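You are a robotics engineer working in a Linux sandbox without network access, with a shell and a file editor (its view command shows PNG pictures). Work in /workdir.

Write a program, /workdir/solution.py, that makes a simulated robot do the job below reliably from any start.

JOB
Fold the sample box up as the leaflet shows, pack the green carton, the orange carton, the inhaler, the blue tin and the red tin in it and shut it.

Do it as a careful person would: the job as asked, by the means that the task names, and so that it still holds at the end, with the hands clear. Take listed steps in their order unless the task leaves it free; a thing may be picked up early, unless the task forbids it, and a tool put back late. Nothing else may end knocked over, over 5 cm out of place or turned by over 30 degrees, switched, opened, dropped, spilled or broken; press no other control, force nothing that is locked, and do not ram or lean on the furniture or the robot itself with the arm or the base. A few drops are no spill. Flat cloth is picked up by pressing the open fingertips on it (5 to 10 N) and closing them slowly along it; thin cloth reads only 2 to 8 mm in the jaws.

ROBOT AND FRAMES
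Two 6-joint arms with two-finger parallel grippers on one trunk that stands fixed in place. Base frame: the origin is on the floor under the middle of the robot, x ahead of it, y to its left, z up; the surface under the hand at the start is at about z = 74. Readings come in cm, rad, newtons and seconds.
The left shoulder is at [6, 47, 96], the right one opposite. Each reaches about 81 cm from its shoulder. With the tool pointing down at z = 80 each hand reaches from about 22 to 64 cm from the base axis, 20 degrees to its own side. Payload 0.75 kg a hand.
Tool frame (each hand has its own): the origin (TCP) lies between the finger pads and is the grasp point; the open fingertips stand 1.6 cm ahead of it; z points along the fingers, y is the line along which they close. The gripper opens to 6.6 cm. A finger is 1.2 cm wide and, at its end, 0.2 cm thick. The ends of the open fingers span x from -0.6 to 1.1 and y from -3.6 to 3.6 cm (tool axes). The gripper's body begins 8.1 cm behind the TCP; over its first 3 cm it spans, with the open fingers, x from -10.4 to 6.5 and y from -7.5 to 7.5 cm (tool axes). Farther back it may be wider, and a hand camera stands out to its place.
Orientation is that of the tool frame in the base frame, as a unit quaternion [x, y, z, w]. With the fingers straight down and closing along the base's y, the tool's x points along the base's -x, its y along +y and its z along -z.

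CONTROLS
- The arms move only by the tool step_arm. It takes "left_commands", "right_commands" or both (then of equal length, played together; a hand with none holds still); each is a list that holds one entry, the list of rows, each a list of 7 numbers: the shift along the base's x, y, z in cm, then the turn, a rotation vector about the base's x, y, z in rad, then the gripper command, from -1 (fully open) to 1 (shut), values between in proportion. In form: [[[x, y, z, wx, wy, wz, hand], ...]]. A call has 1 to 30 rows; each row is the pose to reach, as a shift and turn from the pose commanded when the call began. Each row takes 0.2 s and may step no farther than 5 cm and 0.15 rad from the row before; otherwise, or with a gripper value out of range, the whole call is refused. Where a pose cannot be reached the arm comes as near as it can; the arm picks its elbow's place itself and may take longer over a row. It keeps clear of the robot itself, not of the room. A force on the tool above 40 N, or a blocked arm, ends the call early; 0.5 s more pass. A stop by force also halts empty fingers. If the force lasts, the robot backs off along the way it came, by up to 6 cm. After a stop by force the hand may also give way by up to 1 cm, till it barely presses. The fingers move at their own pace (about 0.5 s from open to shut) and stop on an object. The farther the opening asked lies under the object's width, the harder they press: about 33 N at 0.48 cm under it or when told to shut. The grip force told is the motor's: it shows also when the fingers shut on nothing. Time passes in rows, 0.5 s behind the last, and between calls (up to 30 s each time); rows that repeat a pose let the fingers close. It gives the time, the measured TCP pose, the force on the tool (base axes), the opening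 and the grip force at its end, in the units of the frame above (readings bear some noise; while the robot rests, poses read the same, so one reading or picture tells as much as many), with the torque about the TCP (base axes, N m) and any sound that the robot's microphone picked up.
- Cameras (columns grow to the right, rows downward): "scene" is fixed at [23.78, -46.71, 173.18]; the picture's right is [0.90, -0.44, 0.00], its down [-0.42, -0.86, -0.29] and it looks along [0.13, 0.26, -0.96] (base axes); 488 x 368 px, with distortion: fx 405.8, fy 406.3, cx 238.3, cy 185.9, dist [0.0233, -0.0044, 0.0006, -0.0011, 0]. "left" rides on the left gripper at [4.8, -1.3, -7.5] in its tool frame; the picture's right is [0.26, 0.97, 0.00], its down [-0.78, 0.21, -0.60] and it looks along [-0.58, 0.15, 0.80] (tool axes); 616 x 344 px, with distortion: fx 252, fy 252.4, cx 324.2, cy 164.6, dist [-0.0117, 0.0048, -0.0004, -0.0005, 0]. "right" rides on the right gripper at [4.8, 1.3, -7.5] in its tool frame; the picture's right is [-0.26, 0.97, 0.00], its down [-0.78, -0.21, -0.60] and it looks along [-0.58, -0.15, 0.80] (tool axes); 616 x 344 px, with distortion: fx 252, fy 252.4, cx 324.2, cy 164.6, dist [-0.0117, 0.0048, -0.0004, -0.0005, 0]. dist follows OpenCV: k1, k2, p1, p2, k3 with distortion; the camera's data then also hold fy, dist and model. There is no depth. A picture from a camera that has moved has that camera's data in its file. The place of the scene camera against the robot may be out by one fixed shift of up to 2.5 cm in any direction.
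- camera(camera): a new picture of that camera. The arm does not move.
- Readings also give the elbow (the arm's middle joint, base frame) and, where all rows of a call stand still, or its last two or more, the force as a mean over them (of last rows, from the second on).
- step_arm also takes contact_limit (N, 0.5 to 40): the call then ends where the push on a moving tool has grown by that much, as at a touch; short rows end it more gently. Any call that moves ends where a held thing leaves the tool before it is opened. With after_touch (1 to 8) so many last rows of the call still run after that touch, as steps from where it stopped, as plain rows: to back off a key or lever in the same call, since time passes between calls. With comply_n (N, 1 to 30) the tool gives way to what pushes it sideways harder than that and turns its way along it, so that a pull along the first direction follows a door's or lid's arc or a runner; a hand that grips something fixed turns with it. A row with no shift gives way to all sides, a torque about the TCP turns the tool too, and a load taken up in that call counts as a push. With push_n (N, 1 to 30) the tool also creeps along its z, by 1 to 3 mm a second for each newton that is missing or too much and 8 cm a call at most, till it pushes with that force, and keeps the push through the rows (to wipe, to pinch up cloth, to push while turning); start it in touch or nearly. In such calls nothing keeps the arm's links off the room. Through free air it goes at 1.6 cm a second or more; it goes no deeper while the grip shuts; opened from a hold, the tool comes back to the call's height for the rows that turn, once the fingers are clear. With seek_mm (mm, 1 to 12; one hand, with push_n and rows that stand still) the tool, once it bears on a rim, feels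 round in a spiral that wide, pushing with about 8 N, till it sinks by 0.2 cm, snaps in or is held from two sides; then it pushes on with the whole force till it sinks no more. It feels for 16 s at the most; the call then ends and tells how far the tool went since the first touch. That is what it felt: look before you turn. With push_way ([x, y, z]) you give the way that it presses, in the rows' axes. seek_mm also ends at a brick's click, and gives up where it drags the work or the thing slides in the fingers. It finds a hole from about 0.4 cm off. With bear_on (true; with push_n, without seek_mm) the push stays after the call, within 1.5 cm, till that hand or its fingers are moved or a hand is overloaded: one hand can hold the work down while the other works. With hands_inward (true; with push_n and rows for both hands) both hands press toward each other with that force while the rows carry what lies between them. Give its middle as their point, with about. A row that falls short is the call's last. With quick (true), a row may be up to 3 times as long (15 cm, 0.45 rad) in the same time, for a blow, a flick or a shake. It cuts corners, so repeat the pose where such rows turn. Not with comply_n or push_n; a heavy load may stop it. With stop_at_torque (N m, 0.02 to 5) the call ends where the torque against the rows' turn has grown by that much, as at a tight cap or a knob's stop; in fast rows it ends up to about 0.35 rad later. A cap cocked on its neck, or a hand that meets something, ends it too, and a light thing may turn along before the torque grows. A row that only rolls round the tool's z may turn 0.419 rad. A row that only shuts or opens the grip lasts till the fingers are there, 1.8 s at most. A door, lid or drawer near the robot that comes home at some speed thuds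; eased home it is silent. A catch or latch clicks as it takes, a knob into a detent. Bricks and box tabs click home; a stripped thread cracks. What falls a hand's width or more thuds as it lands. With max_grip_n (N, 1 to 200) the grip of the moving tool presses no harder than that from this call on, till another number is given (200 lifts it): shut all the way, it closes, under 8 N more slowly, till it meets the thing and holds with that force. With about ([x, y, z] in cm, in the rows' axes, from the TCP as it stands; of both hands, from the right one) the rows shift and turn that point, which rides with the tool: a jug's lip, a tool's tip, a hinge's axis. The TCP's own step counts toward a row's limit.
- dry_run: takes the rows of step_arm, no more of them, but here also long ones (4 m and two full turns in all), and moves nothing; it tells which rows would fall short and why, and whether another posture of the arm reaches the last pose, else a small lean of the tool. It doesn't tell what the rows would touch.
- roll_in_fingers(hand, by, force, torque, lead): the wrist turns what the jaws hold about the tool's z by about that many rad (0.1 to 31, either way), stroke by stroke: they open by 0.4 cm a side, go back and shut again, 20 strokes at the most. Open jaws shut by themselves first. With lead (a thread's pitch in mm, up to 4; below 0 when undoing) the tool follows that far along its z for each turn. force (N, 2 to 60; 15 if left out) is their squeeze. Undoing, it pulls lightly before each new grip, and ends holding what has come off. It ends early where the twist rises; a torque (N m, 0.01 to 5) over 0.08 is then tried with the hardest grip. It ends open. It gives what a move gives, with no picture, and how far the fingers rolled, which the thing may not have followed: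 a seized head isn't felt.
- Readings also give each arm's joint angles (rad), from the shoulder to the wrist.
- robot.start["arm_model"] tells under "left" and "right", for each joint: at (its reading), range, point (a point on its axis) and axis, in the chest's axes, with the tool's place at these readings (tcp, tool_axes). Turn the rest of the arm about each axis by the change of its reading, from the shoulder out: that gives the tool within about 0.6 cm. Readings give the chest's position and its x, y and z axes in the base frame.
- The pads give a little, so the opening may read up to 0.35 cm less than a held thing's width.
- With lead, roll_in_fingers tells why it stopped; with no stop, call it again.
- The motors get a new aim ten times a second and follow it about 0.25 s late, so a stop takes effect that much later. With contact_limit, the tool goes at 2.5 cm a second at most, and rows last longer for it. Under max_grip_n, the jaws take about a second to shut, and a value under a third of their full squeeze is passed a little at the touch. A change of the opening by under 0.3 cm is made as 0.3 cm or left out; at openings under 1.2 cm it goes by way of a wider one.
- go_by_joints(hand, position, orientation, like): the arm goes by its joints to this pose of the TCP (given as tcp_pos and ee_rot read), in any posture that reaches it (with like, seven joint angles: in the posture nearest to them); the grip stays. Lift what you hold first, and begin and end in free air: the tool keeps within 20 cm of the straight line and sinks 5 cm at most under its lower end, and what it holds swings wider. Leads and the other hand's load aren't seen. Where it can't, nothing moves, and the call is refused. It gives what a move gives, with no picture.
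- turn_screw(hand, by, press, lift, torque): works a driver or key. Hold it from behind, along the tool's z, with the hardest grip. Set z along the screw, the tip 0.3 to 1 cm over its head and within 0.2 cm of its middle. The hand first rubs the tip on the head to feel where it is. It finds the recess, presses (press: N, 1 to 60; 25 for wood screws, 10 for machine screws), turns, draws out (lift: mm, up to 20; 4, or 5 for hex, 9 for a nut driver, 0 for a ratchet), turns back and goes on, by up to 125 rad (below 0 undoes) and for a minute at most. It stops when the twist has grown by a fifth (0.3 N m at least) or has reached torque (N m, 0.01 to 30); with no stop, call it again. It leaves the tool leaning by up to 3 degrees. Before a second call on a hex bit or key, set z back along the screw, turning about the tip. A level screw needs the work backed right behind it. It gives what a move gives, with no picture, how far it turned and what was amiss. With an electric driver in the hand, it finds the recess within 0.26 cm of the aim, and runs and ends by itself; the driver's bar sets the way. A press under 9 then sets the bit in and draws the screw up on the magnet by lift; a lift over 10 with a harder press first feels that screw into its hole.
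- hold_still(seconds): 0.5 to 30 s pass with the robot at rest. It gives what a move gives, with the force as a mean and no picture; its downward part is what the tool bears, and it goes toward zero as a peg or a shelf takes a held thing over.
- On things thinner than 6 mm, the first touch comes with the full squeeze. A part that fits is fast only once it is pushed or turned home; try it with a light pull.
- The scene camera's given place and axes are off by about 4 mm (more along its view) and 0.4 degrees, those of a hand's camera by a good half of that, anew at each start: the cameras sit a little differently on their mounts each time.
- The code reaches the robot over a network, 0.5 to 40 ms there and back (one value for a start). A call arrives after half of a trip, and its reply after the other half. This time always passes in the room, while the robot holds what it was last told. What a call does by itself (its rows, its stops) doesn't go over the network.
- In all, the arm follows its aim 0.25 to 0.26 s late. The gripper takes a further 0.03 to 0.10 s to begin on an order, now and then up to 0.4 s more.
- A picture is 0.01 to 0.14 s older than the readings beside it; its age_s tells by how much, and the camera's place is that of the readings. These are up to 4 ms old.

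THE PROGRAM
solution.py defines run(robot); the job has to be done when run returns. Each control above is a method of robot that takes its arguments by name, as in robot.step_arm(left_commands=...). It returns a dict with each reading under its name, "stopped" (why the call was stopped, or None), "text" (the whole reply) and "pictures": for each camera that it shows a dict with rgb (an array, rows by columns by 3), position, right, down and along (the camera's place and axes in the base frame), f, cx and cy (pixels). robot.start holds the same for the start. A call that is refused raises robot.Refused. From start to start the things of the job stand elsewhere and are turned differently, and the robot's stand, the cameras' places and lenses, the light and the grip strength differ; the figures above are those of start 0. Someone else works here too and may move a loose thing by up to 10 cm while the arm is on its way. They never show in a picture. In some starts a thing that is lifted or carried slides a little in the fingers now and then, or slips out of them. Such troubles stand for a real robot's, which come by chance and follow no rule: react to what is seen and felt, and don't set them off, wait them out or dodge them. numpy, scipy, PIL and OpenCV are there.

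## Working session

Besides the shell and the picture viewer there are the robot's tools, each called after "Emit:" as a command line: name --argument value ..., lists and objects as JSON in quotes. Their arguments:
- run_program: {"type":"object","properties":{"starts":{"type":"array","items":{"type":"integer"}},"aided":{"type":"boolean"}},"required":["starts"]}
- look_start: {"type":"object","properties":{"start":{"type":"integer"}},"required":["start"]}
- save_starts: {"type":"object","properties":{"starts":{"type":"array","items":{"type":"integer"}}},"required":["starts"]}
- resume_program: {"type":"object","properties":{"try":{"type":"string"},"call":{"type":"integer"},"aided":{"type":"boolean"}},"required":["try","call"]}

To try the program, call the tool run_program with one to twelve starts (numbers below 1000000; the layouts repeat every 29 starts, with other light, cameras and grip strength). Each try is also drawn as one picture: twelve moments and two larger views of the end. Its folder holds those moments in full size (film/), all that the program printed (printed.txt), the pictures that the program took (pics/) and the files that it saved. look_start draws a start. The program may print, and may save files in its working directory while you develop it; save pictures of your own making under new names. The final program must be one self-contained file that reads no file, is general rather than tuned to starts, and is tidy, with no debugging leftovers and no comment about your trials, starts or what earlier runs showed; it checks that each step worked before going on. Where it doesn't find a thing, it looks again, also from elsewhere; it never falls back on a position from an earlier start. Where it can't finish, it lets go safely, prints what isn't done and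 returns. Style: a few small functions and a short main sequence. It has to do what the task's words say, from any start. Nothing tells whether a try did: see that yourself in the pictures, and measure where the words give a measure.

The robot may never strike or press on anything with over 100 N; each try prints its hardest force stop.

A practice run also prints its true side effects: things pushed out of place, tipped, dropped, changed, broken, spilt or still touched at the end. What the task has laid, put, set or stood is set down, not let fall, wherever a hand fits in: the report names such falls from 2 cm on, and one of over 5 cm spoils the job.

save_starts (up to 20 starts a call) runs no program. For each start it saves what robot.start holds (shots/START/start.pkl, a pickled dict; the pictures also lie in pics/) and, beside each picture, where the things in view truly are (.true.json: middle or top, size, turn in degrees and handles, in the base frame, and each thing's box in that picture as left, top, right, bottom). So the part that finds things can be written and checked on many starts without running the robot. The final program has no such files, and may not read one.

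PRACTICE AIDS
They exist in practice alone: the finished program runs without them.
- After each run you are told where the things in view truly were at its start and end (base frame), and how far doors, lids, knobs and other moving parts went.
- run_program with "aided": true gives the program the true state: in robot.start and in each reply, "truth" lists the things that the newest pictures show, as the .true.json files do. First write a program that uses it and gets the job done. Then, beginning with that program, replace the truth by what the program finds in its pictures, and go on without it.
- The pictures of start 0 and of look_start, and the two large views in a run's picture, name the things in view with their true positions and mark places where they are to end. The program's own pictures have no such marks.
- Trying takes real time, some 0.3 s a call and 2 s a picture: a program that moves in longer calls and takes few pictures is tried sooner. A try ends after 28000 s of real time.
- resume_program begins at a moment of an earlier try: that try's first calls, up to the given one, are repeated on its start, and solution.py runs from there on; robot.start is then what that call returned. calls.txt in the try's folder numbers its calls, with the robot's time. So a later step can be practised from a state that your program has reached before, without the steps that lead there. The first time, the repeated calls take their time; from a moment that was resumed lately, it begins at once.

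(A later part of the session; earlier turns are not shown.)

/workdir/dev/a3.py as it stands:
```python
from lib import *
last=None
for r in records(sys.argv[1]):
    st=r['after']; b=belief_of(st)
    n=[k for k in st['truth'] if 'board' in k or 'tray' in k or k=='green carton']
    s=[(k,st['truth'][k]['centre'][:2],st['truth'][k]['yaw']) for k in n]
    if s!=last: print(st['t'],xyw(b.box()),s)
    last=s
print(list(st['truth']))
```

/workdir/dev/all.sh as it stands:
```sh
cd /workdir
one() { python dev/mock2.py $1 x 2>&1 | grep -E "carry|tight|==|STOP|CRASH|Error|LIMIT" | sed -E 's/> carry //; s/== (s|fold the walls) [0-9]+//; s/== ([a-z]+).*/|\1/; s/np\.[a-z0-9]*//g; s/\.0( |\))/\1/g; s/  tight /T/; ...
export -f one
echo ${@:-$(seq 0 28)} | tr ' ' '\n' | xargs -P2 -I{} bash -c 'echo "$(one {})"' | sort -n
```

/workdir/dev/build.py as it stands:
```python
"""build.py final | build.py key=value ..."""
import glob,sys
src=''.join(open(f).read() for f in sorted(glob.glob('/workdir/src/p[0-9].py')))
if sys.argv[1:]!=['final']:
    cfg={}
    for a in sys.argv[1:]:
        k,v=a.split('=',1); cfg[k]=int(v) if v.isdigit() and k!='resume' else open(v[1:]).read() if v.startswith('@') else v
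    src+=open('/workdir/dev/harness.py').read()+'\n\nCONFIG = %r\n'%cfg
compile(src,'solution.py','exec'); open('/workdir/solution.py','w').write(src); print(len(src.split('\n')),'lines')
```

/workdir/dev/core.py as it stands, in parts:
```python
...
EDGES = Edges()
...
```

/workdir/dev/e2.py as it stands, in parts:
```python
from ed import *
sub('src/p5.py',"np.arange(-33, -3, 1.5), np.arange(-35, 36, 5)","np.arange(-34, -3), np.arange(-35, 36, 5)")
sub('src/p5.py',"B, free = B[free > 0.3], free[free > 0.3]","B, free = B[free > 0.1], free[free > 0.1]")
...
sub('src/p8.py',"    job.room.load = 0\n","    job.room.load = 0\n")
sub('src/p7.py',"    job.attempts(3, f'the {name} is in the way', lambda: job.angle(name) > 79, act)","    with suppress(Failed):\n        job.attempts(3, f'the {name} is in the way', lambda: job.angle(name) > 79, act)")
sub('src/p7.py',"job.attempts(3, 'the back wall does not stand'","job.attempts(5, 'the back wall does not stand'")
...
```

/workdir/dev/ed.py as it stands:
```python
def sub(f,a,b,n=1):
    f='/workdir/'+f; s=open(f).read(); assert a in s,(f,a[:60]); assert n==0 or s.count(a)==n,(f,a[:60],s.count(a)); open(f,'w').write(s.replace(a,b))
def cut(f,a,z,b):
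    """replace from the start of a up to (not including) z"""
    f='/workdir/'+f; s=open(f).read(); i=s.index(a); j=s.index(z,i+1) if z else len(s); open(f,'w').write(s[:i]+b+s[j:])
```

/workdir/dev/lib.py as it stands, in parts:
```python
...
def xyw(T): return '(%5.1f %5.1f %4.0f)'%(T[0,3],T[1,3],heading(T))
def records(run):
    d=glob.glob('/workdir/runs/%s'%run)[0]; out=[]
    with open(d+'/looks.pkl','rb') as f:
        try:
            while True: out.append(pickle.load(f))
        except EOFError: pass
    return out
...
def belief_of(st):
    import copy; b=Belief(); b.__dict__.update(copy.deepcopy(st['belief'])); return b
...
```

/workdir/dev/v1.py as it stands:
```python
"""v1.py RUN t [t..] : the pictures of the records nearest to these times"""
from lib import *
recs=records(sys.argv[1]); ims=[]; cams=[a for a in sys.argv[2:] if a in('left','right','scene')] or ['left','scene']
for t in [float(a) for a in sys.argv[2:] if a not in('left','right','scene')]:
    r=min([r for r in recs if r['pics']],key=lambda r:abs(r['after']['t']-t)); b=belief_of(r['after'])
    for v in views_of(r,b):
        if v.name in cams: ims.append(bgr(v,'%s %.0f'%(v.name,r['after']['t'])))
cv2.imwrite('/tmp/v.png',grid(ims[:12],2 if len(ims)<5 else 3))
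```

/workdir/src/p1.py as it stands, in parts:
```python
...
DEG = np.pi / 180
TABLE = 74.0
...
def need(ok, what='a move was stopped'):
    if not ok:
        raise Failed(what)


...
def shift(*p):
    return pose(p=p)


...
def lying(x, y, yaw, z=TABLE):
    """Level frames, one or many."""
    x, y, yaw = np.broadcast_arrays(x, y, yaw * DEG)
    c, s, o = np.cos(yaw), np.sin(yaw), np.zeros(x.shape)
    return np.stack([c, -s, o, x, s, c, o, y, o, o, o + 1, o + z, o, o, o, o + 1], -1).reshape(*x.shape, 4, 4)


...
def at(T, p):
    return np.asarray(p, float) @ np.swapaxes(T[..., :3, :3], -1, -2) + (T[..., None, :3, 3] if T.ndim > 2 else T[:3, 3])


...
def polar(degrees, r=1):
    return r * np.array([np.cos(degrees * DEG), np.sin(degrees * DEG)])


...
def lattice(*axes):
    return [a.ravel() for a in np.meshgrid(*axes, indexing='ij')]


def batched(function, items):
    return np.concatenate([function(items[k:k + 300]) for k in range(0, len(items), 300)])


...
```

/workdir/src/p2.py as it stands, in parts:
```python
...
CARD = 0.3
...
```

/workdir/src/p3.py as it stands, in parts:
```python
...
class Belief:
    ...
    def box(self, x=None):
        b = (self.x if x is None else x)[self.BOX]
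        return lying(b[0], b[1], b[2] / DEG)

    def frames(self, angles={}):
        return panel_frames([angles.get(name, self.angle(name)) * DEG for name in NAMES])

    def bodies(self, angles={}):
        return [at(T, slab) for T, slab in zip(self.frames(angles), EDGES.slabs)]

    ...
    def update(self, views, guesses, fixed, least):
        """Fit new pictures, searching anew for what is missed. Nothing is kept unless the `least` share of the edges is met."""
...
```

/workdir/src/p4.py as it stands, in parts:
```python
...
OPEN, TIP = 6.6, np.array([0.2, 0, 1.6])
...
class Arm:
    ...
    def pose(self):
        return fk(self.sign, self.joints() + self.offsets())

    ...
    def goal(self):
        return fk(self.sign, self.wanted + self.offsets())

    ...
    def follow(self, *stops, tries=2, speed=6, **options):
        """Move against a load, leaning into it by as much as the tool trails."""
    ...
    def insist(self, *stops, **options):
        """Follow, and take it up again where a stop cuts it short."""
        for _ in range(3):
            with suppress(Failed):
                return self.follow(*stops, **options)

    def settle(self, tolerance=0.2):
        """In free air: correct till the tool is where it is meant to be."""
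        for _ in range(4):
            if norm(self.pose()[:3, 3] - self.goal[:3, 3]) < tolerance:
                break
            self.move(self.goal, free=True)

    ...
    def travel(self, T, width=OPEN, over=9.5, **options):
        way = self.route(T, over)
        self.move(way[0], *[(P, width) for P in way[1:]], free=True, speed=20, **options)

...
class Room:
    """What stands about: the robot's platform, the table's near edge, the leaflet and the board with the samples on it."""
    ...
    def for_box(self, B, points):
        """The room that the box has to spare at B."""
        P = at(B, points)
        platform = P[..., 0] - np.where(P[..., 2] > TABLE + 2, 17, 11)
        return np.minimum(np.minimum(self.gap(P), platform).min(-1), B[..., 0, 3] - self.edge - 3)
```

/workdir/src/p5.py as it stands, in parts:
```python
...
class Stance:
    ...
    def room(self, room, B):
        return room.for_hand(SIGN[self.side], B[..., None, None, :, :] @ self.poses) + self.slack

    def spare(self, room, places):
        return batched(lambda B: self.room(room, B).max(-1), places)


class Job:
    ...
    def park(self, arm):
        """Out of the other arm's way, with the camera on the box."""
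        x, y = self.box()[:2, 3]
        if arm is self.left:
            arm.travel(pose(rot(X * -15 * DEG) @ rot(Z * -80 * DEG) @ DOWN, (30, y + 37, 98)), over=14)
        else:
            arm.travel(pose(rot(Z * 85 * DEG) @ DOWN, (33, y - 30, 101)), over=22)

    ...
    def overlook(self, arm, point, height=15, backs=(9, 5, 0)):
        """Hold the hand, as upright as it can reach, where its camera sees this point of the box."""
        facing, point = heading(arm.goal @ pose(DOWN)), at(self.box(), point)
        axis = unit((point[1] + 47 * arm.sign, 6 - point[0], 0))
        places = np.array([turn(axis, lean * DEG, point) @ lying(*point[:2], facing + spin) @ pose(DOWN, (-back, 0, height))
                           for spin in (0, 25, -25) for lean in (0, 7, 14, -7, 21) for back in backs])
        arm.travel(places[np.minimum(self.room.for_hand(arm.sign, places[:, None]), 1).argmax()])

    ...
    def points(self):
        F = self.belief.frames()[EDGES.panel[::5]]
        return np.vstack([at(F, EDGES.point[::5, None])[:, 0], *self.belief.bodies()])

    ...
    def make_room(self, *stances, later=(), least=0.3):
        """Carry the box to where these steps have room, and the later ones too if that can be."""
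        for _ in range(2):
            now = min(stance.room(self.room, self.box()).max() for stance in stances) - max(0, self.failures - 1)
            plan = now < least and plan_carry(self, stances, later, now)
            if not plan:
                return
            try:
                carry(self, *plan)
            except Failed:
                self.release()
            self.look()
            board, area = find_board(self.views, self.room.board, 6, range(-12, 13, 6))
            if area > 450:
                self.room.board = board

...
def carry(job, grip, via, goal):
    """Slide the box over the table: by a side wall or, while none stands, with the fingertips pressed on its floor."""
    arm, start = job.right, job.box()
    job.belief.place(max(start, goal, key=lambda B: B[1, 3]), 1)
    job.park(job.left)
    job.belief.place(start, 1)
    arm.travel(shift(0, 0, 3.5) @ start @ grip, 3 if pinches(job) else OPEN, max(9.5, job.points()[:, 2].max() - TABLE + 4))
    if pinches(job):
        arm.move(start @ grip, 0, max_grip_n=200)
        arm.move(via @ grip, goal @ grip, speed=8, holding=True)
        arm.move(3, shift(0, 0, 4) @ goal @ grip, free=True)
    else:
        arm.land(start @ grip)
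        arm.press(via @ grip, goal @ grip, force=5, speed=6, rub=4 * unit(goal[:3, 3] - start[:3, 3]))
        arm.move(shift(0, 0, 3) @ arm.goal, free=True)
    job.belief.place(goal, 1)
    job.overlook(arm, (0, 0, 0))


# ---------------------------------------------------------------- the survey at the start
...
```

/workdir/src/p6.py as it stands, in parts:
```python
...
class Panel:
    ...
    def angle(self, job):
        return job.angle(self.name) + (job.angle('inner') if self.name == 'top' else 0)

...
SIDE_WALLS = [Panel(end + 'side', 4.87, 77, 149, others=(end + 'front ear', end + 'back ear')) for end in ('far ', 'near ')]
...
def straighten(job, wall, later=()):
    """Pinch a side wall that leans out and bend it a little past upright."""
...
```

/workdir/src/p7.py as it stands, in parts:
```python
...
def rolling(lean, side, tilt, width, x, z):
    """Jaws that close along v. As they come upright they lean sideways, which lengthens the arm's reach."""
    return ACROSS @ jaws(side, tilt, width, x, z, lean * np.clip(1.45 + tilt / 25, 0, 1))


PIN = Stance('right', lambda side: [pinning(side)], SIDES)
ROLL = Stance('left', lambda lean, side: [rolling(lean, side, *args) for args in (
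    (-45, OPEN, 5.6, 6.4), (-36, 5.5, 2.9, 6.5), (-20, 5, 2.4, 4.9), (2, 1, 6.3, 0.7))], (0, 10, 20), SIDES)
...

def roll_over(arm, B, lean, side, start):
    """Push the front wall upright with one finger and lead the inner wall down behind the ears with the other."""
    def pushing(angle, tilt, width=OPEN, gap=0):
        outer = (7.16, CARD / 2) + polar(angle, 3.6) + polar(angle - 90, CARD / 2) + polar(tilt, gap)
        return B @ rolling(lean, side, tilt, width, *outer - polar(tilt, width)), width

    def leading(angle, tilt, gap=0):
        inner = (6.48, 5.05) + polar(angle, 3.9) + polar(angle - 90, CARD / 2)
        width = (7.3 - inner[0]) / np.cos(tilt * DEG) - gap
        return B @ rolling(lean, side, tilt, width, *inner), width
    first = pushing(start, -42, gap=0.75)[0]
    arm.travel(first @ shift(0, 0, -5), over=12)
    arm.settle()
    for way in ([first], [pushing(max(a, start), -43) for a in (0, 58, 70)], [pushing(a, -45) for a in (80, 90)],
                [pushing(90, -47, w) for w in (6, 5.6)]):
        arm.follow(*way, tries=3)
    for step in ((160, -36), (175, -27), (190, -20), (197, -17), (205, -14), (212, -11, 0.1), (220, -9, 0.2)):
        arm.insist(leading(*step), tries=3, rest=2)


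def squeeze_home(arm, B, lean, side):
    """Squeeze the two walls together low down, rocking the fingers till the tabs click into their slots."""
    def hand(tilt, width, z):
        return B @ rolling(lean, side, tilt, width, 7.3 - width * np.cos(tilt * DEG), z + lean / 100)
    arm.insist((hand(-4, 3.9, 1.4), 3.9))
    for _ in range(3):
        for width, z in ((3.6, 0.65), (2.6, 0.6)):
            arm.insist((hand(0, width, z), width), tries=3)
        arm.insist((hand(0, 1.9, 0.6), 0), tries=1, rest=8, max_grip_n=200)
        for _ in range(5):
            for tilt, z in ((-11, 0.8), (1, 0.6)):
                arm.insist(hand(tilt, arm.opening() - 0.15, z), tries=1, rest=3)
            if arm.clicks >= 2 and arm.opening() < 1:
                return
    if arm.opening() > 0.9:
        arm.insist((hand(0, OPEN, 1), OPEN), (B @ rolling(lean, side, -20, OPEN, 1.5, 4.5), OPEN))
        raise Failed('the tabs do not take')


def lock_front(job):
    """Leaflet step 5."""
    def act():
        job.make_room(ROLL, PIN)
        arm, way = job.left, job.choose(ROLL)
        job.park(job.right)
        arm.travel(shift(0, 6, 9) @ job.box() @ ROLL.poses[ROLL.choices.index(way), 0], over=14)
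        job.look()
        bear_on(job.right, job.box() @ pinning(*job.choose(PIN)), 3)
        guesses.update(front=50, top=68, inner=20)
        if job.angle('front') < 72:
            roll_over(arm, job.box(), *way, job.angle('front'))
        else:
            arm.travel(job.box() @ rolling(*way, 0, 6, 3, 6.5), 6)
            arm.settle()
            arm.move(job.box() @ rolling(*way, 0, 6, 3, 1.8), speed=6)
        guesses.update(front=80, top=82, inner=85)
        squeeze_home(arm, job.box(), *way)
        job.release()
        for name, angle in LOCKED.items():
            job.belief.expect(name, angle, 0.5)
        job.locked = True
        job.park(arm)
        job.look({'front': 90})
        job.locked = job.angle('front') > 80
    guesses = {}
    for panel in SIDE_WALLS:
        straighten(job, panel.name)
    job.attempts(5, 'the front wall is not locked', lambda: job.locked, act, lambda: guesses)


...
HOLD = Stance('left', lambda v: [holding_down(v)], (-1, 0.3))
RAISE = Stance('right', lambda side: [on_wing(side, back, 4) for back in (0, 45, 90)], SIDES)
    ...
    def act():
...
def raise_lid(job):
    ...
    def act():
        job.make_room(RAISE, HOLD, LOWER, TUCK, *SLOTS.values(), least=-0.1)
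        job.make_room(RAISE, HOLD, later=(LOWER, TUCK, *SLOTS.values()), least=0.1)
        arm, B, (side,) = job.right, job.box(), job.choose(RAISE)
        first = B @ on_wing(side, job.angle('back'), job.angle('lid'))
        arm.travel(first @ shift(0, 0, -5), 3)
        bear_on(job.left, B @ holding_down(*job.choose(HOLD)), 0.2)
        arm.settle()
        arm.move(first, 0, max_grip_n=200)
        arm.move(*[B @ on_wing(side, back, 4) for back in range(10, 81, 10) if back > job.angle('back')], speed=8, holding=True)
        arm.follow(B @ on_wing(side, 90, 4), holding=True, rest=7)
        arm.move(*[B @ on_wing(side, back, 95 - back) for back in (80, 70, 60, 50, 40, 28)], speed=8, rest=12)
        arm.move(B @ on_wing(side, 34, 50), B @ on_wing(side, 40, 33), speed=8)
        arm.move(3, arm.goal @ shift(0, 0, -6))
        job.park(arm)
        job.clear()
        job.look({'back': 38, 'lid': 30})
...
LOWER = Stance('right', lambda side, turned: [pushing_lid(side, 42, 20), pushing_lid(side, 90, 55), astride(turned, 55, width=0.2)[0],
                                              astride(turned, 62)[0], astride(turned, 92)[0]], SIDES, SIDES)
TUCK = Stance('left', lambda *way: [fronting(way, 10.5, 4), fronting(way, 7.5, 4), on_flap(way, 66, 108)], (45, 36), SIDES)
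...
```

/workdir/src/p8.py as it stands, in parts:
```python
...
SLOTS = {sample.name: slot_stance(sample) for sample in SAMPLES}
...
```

```bash
cd /workdir/dev; python - <<'E'
from ed import *
cut('src/p7.py','def roll_over','def squeeze_home','''def roll_over(arm, B, lean, side, start, upright):
    """Push the front wall nearly upright with one finger and lead the inner wall down behind the ears with the other."""
    def pushing(angle, tilt, width=OPEN, gap=0):
        outer = (7.16, CARD / 2) + polar(angle, 3.6) + polar(angle - 90, CARD / 2) + polar(tilt, gap)
        return B @ rolling(lean, side, tilt, width, *outer - polar(tilt, width)), width

    def leading(angle, tilt, gap=0):
        out = np.interp(angle, (190, 212), (4.4 * np.cos(upright * DEG), 0))
        inner = (6.48 + out, 5.05) + polar(angle, 3.9) + polar(angle - 90, CARD / 2)
        width = (7.3 + out - inner[0]) / np.cos(tilt * DEG) - gap
        return B @ rolling(lean, side, tilt, width, *inner), width
    first = pushing(start, -42, gap=0.75)[0]
    arm.travel(first @ shift(0, 0, -5), over=12)
    arm.settle()
    for way in ([first], [pushing(max(a, start), -43) for a in (0, 58, 68)], [pushing(a, -45) for a in (76, upright)],
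                [pushing(upright, -47, w) for w in (6, 5.6)]):
        arm.follow(*way, tries=3)
    for step in ((160, -36), (175, -27), (190, -20), (197, -17), (205, -14), (212, -11, 0.1), (220, -9, 0.2)):
        arm.insist(leading(*step), tries=3, rest=2)
        need(arm.pose()[2, 3] - arm.goal[2, 3] < 1.3 and arm.goal[2, 3] - leading(*step)[0][2, 3] < 1.3)


''')
E
python cl.py 090_start60 1030 1061; cd ..; python dev/build.py; bash dev/all.sh 2
```

```text
1030.1 l let_go n4  (-3.1 0.1 11.0) (-3.1 1.6 10.4) w1.69 g0 F(0 -2 -5) [30.1 -14.8 -5.8 t0] front=89 top=84 inner=95 back=42 lid=28 flap=60 FS=89 FFE=90 FBE=86 FW=90 NS=89 NFE=90 NBE=90 NW=95 
1033.7 l travel n15  (-7.6 35.2 22.8) (-1.3 36.8 22.5) w6.56 g0 F(6 -6 0) [30.1 -14.8 -5.8 t0]  
1035.4 r travel n6  (8.3 -30.4 25.4) (1.7 -30.5 25.4) w6.59 g0 F(-6 -1 -3) [30.1 -14.8 -5.8 t0]  
1037.2 l travel n6  (-7.4 35.3 22.7) (-1.1 37.0 22.4) w6.56 g0 F(-1 1 2) [30.1 -14.8 -5.8 t0]  
1040.6 l travel n6  (-7.6 36.4 22.6) (-1.3 38.1 22.3) w6.56 g0 F(6 -5 -0) [30.1 -14.8 -5.8 t0]  
1044.0 r travel n14  (10.0 -1.8 6.1) (7.0 -1.3 6.1) w3.02 g0 F(0 1 7) [30.3 -14.3 2.3 t0] back=87 lid=86 flap=52 FBE=89 
1045.2 r carry n5 max_=200 (8.6 -1.2 5.4) (7.0 -0.9 5.4) w1.56 g1 F(-1 -0 4) [31.4 -13.9 2.9 t0] top=90 inner=90 back=90 lid=88 flap=6 FBE=90 STOP
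1046.6 r let_go n2 max_=200 (10.0 -1.4 5.6) (7.0 -1.0 5.5) w3.02 g0 F(-0 -2 9) [31.0 -14.0 2.9 t0] flap=11 
1047.3 r let_go n1  (9.9 -1.9 7.2) (6.9 -1.5 7.1) w3.04 g0 F(2 1 -4) [30.9 -13.9 2.9 t0] back=88 lid=75 flap=24 
1048.7 r let_go n4  (9.9 -1.8 14.9) (6.9 -1.3 14.9) w3.04 g0 F(1 1 -5) [30.9 -14.0 3.4 t0] back=72 lid=57 FBE=88 
1053.3 l travel n6  (-2.3 38.2 22.3) (4.2 38.8 22.0) w6.56 g0 F(5 -6 -0) [30.9 -14.0 3.4 t0] back=71 
1055.1 r travel n6  (10.7 0.7 6.0) (7.6 0.6 6.0) w3.04 g0 F(1 2 3) [30.9 -14.8 2.9 t0] inner=89 back=87 lid=88 flap=25 FS=90 FBE=89 FW=91 
1056.4 r carry n5 max_=200 (10.7 0.8 4.9) (7.5 0.8 4.8) w3.19 g0 F(5 4 3) [31.4 -14.4 2.9 t0] top=94 inner=85 back=88 lid=96 flap=-66 FS=92 FBE=90 NBE=89 STOP
1057.5 r let_go n2 max_=200 (12.2 0.9 5.0) (7.5 0.8 4.8) w4.66 g0 F(-4 -4 9) [30.8 -14.6 3.4 t0]  
1058.3 r let_go n1  (12.2 0.8 6.3) (7.5 0.7 6.2) w4.70 g0 F(4 4 -4) [30.7 -14.6 3.4 t0] back=87 lid=86 flap=-14 
1059.6 r let_go n4  (12.1 -0.3 14.2) (7.4 -0.2 14.1) w4.70 g0 F(2 1 -5) [30.7 -14.2 5.8 t0] front=90 back=76 lid=58 flap=-13 FBE=89 NW=94 
1929 lines
2:  (44 -33 -5) |lock (30 -16 -15) CRASH Traceback (most recent call last): TypeError: roll_over() missing 1 required positional argument: 'upright' 
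```

```bash
cd /workdir/dev; python v1.py 090_start60 1037 1049 1060 scene right
```

```text
(no output)
```

View /tmp/v.png

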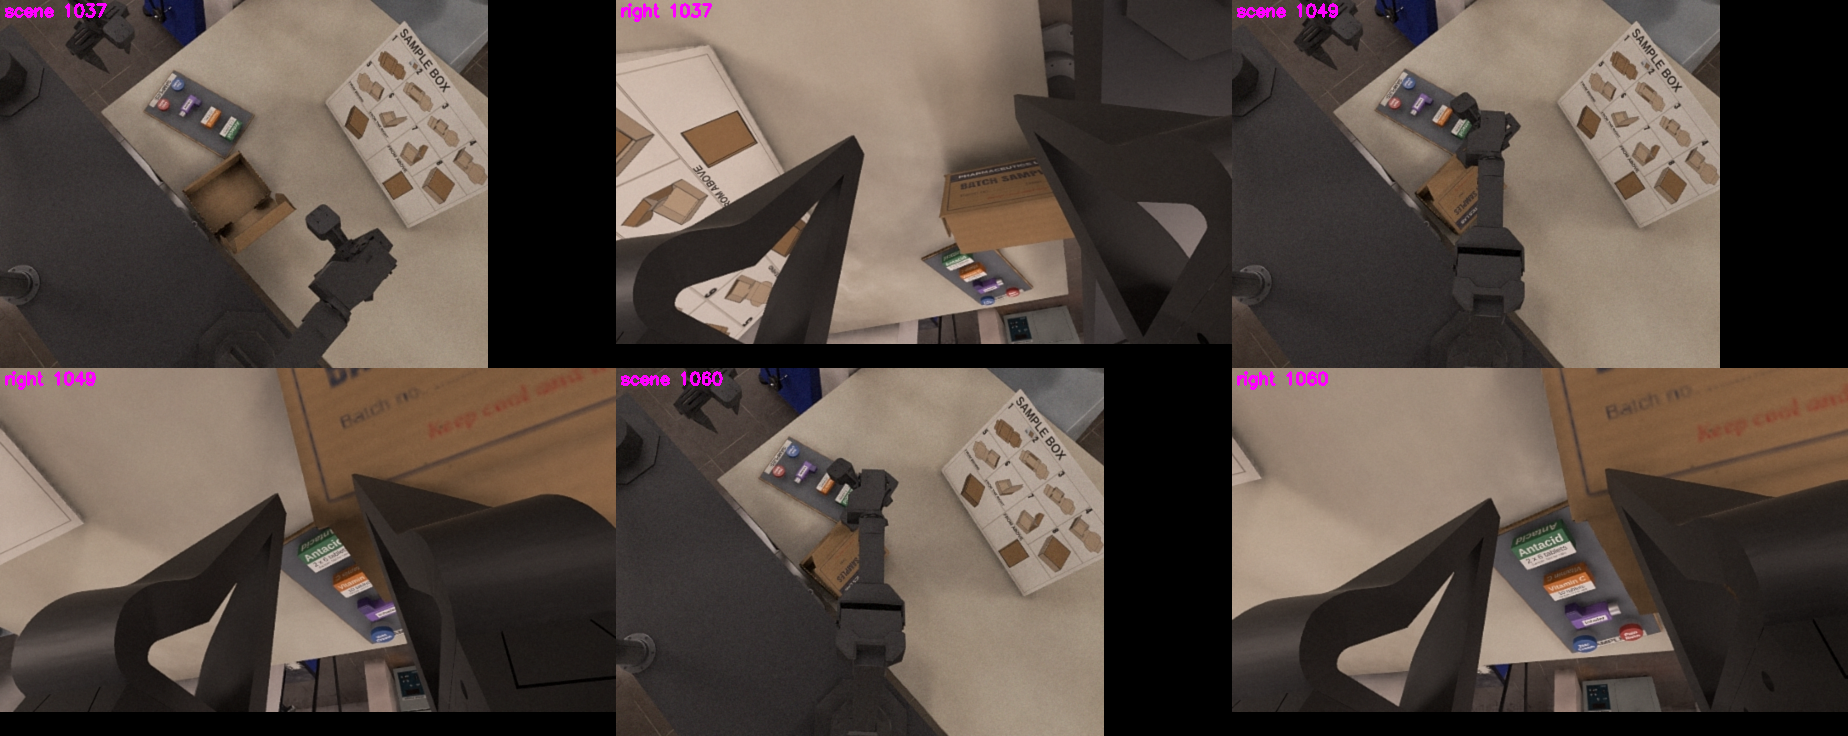

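```bash
cd /workdir/dev; python - <<'E'
from ed import *
sub('src/p7.py','''        need(arm.pose()[2, 3] - arm.goal[2, 3] < 1.3 and arm.goal[2, 3] - leading(*step)[0][2, 3] < 1.3)
''','''    need(arm.pose()[2, 3] < leading(*step)[0][2, 3] + 1.2, 'the inner wall is caught on the ears')
''')
sub('src/p7.py','''    def act():
        job.make_room(ROLL, PIN)
''','''    def act():
        for panel in SIDE_WALLS:
            straighten(job, panel.name)
        job.make_room(ROLL, PIN)
''')
sub('src/p7.py',"roll_over(arm, job.box(), *way, job.angle('front'))","roll_over(arm, job.box(), *way, job.angle('front'), next(uprights))")
sub('src/p7.py','''    guesses = {}
    for panel in SIDE_WALLS:
        straighten(job, panel.name)
''','''    guesses, uprights = {}, iter((84, 80, 87, 78, 84))
''')
sub('src/p5.py',"job.points()[:, 2].max() - TABLE + 4","job.points()[:, 2].max() + 4")
sub('src/p5.py','''    job.overlook(arm, (0, 0, 0))

''','''    if job.angle('back') < 20:
        job.overlook(arm, (0, 0, 0))
    else:
        job.park(arm)

''')
sub('src/p5.py',"plan = now < least and plan_carry","plan = now < least and self.angle('back') + self.angle('lid') < 85 and plan_carry")
E
cd ..; python dev/build.py; bash dev/all.sh 2 14 21; python dev/lg.py 090 | grep -o "![0-9.]*\[[^]]*\]\|#####.*start[0-9]*\|FAILED[a-z_ ]*\|OFF([^)]*)\|share [0-9.]* again" | grep -v click | tr '\n' ' ' | sed 's/#####/\n/g' | grep -v "start\(60\|79\|67\|59\)"
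```

```text
1932 lines
2:  (44 -33 -5) |lock (30 -16 -15) |crease (37 -33 20) |raise (29 -14 20) (30 -15 25) T-0.6 HOLD (0.3,) |pack (29 -13 25) |shut (38 -23 15) Ll act attempts 
14:  (37 -33 0) T-1.4  (2.5, -1) (33 -34 0) (36 -21 0) |lock (32 -12 0) |crease (35 -8 10) |raise (33 -14 5) (31 -11 10) |pack |shut 
21:  (41 -21 0) |lock (37 -10 0) |crease (40 -10 0) |raise (30 -12 -5) |pack |shut 

 090_start62 !384.8[r held thing left the tool act] !385.9[r force at 48 N act] 
 090_start64 !157.7[r force at 45 N bend_over] 
 090_start65 !168.7[r force at 41 N bend_over] !285.7[r force at 42 N bend_over] !655.7[l force at 40 N insist] FAILED in squeeze_home the tabs do not take top 
 090_start66 
 090_start68 !269.5[r force at 42 N bend_over] !557.2[r force at 40 N stroke] 
 090_start72 !193.0[r force at 49 N bend_over] !309.2[r force at 47 N bend_over] !455.7[r held thing left the tool act] 
 090_start82 !147.6[r force at 48 N bend_over] !731.0[r force at 40 N release] !862.5[right reach: row 6 (row 6: the arm would meet the robot's body; short by 0.1 cm and 0.017  bend_over] !863.2[right reach: row 1 (row 1: the arm would meet the robot's body; short by 1.2 cm and 0.017  bend_over] 
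 090_start83 !271.3[right reach: row 3 (row 3: the arm can't take that pose from this posture; short by 0.5 cm stroke] !272.5[right reach: row 1 (row 1: the arm can't take that pose from this posture; short by 1.1 cm g] FAILED in stroke a move was stopped  !313.9[r force at 40 N bend_over] 
```

```bash
cd /workdir/dev; cat > p2.py <<'E'
from lib import *
r=min(records(sys.argv[1]),key=lambda r:abs(r['after']['t']-float(sys.argv[2])))['after']; b=belief_of(r); room=Room(); room.__dict__.update(r['room'])
F=b.frames()[EDGES.panel[::5]]; points=np.vstack([at(F,EDGES.point[::5,None])[:,0],*b.bodies()])
print(xyw(room.board),xyw(room.leaflet),room.edge)
B=lying(*lattice(np.arange(24,47),np.arange(-34,-3),np.arange(-35,36,5))); free=batched(lambda s:room.for_box(s,points),B); B,free=B[free>0.1],free[free>0.1]
S=dict(RAISE=RAISE,HOLD=HOLD,LOWER=LOWER,TUCK=TUCK,**{k[:3]:v for k,v in SLOTS.items()}); sp=np.array([s.spare(room,B) for s in S.values()])
print(list(S))
for i in np.argsort(-sp.min(0))[:10]: print(xyw(B[i]),'%.1f'%free[i],sp[:,i].round(1))
for p in ((31,-15,-5),(29,-14,-5),(30,-15,25)): T=lying(*p); print(p,'%.1f'%room.for_box(T,points),np.array([s.room(room,T).max() for s in S.values()]).round(1))
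E
python p2.py 090_start60 956; grep -n "tight\|carry" ../runs/090_start60/log.txt
```

```text
( 41.5   9.2   17) ( 65.7 -33.7  -14) 21.0
['RAISE', 'HOLD', 'LOWER', 'TUCK', 'gre', 'ora', 'inh', 'blu', 'red']
( 29.0 -14.0   -5) 0.6 [ 2.8 -0.1  0.6  3.3 -0.4  3.5  0.3 -0.6 -0.1]
( 29.0 -14.0   10) 0.3 [ 4.1 -0.8  4.5 -0.5  1.9  2.4 -1.1 -0.6 -0.3]
( 28.0 -14.0   -5) 0.4 [ 3.  -1.1 -0.4  2.6  0.3  2.9 -0.7 -0.1  0.3]
( 30.0 -13.0  -10) 0.2 [ 1.7  1.1 -0.2  2.9 -1.2  3.4  1.3  0.2  0.5]
( 28.0 -14.0    0) 0.4 [ 3.3 -1.3  1.5  1.5  1.1  2.6 -1.4 -0.2  0.3]
( 30.0 -14.0   -5) 0.8 [ 2.5  0.9  1.4  3.1 -1.5  3.2  1.  -1.3 -0.7]
( 28.0 -12.0    5) 0.2 [ 2.7 -1.6  3.2 -0.   3.1  2.1 -0.9  1.6  0.1]
( 28.0 -14.0    5) 0.8 [ 3.7 -1.6  2.9 -0.   1.8  2.  -1.8 -0.4  0.1]
( 28.0 -13.0    5) 0.5 [ 3.3 -1.6  3.2 -0.   2.5  2.  -1.8  0.8  0.1]
( 28.0 -11.0   10) 0.4 [ 2.4 -1.8  3.7 -1.5  3.2  1.8 -0.9  2.5  0.3]
(31, -15, -5) 1.1 [ 2.8  1.2  2.4  3.1 -2.4  2.4  1.9 -2.8 -2.8]
(29, -14, -5) 0.6 [ 2.8 -0.1  0.6  3.3 -0.4  3.5  0.3 -0.6 -0.1]
(30, -15, 25) 1.2 [ 5.3 -0.6  7.  -2.   1.8  1.8 -1.  -1.9 -2.8]
12:> carry (44.0 -32.0 0.0)
61:> carry (28.0 -14.0 0.0)
71:> carry (37.0 -33.0 20.0)
83:> carry (37.0 -33.0 20.0)
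100:> carry (29.0 -14.0 -5.0)
102:> carry (31.0 -15.0 -5.0)
107:> carry (29.0 -14.0 -5.0)
108:   ! 1045.2 row 4 (right hand): the force at 41 N  < move carry g
109:  FAILED in carry a move was stopped
111:> carry (29.0 -12.0 -15.0)
112:   ! 1056.4 row 4 (right hand): the force at 40 N  < move carry g
113:  FAILED in carry a move was stopped
174:> carry (35.0 -18.0 5.0)
176:> carry (35.0 -14.0 -5.0)
182:> carry (39.0 -8.0 0.0)
183:   ! 1436.5  heard: thud < move carry g
184:   ! 1437.8  heard: thud, thud < move carry g
```

```bash
cd /workdir/dev; python a3.py 090_start60 | head -12; python - <<'E'
from ed import *
sub('src/p7.py',"later=(LOWER, TUCK, *SLOTS.values()), least=0.1)","later=(LOWER, TUCK, *SLOTS.values()), least=-0.5)")
E
python cl.py 090_start60 572 590; grep calib ../runs/090_start60/log.txt; python v1.py 090_start60 572 589 scene right
```

```text
62.6 ( 37.0 -31.2   -3) [('green carton', [44.7, -4.5], -159.0), ('sample board', [40.9, 5.6], -159.0)]
589.3 ( 28.6 -14.4   -0) [('green carton', [43.5, -1.5], -164.0), ('sample board', [40.9, 5.6], -159.0)]
596.8 ( 28.6 -14.5   -0) [('green carton', [43.5, -1.5], -164.0), ('sample board', [40.5, 8.9], -164.0)]
1048.7 ( 31.6 -13.8    4) [('green carton', [43.7, -1.0], -164.0), ('sample board', [40.5, 8.9], -164.0)]
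1067.7 ( 31.4 -14.1    7) [('green carton', [43.7, -1.0], -164.0), ('sample board', [40.7, 9.4], -164.0)]
1113.1 ( 31.2 -14.2    6) [('green carton', [34.6, -11.9], 99.0), ('sample board', [40.8, 9.3], -164.0)]
1137.3 ( 31.6 -14.2    5) [('green carton', [34.9, -11.9], 99.0), ('sample board', [40.8, 9.3], -164.0)]
1165.7 ( 31.7 -14.2    5) [('green carton', [35.0, -11.9], 99.0), ('sample board', [40.8, 9.3], -164.0)]
1328.9 ( 33.0 -13.0    6) [('green carton', [36.2, -10.6], 100.0), ('sample board', [40.8, 9.3], -164.0)]
1363.1 ( 33.3  -5.1    4) [('green carton', [36.3, 0.3], 100.0), ('sample board', [42.2, 20.9], -173.0)]
1394.7 ( 33.5  -0.9   21) [('green carton', [35.4, 4.5], 114.0), ('sample board', [42.1, 25.3], 178.0)]
1426.4 ( 34.7  -0.8   24) [('green carton', [37.0, 2.6], 116.0), ('sample board', [42.1, 25.3], 178.0)]
575.7 l travel n10  (-1.9 63.4 22.7) (4.7 63.2 22.4) w6.60 g0 F(5 -7 0) [40.5 -39.6 11.5 t0] front=52 top=66 inner=-1 FS=76 FFE=77 FBE=70 NS=78 NFE=78 NBE=64 NW=1 
579.8 r travel n18  (11.2 -0.1 6.3) (8.3 -0.1 6.3) w2.97 g0 F(1 -0 3) [40.5 -39.6 11.5 t0] FW=1 
581.9 r carry n5 max_=200 (9.3 -0.3 2.5) (9.1 -0.3 2.5) w0.20 g28 F(0 -0 8) [40.9 -39.5 12.1 t0] front=50 FS=88 
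586.0 r carry n18  (9.3 0.0 2.4) (9.1 0.0 2.4) w0.19 g28 F(-5 -10 2) [27.9 -14.4 -0.6 t0] front=61 FS=90 NS=76 NFE=80 
587.6 r carry n4  (10.2 0.9 6.6) (7.2 0.9 6.6) w2.99 g0 F(1 -0 -5) [27.8 -14.6 -0.6 t0] front=53 FS=84 NS=78 NFE=79 
589.3 r travel n6  (2.8 -8.9 13.3) (-3.7 -8.9 13.2) w6.59 g0 F(6 6 -2) [27.8 -14.6 -0.6 t0]  
leaflet (65.7 -33.7 -14.0) board (42.0 6.0 21.0) (37.0 -31.2 -2.6) off (1.0 0.2 0.3) edge 21.0 calib [-1.34 -0.06 -0.45  3.93 -1.7  -0.81] [-1.73 -0.49  0.37  3.78 -1.45  1.5 ]
```

View /tmp/v.png

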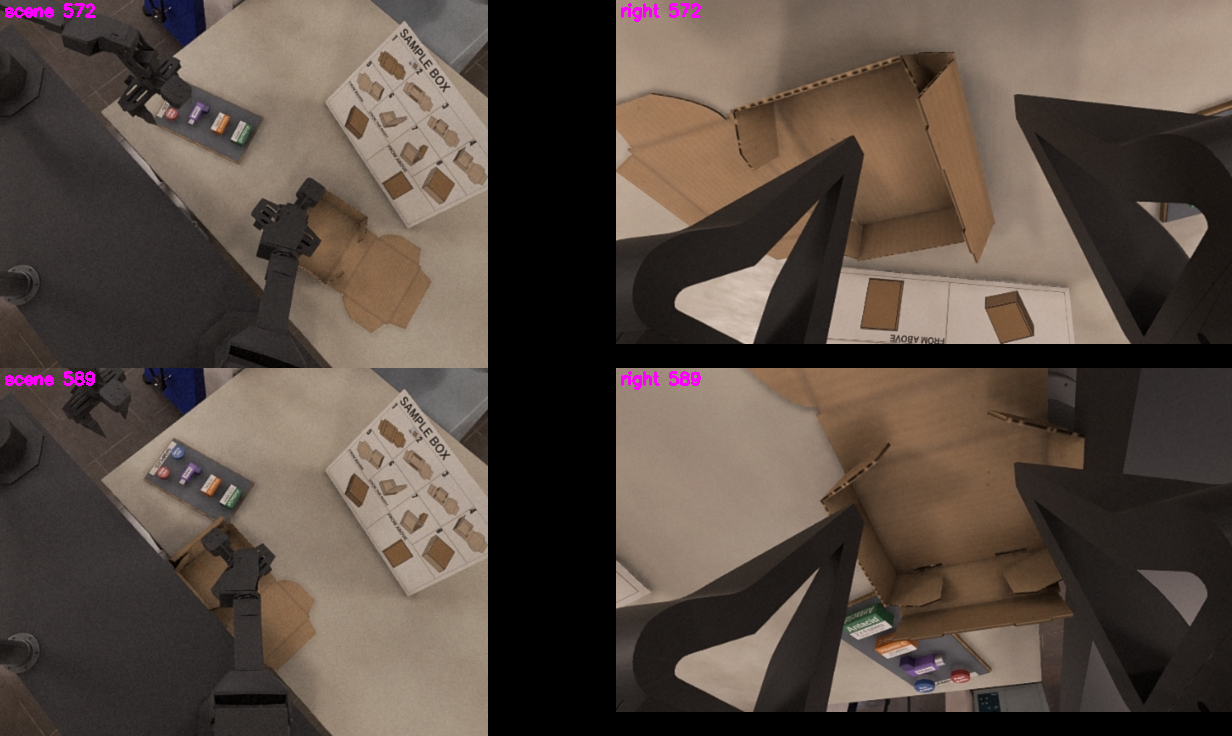

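```bash
cd /workdir; rm -rf dev/src_091; cp -r src dev/src_091; python dev/build.py; bash dev/all.sh 0 1 2 7 9 12 20 22 23 27 28
```

```text
1932 lines
0:  |lock (31 -14 -10) |crease (46 -16 -10) |raise (30 -12 -5) |pack |shut 
1:  (39 -19 -15) (36 -19 0) |lock (32 -12 0) |crease (40 -10 0) |raise (30 -12 -5) |pack |shut 
2:  (44 -33 -5) |lock (30 -16 -15) |crease (37 -33 20) |raise (29 -14 20) (30 -15 25) T-0.6 HOLD (0.3,) |pack (29 -13 25) |shut (38 -23 15) Ll act attempts 
7:  (40 -23 -20) |lock (34 -12 -20) |crease (46 -9 -20) |raise (30 -12 -5) |pack |shut 
9:  (40 -24 0) |lock (32 -12 -5) |crease (38 -11 10) |raise (30 -12 -5) |pack |shut 
12:  (39 -18 -10) (35 -16 -10) (38 -18 -10) |lock (34 -12 -10) |crease (41 -4 -5) |raise (30 -12 -5) |pack |shut 
20:  (40 -22 -25) |lock (34 -12 -20) |crease (46 -14 -20) |raise (30 -12 -5) |pack |shut 
22:  |lock (39 -9 0) |crease |raise (30 -12 -5) |pack |shut 
23:  |lock (33 -12 -15) |crease (45 -13 -15) |raise (30 -12 -5) |pack |shut 
27:  (41 -26 -5) (38 -22 -5) |lock (33 -12 -5) |crease (40 -10 0) |raise (30 -12 -5) |pack |shut 
28:  (41 -19 -5) |lock (37 -10 -5) |crease (42 -10 -5) |raise (30 -12 -5) |pack |shut 
```

```bash
cd /workdir; ls; wc -l src/*.py solution.py; ls runs | tail -15
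```

```text
a.png
b.png
dev
m.png
pics
runs
s0.png
shots
solution.py
src
start0
stats.py
stats2.py
stats3.py
   137 src/p1.py
   115 src/p2.py
   347 src/p3.py
   210 src/p4.py
   254 src/p5.py
   187 src/p6.py
   263 src/p7.py
   166 src/p8.py
    16 src/p9.py
  1931 solution.py
  3626 total
089_start55
089_start56
089_start57
090_start59
090_start60
090_start62
090_start64
090_start65
090_start66
090_start67
090_start68
090_start72
090_start79
090_start82
090_start83
```

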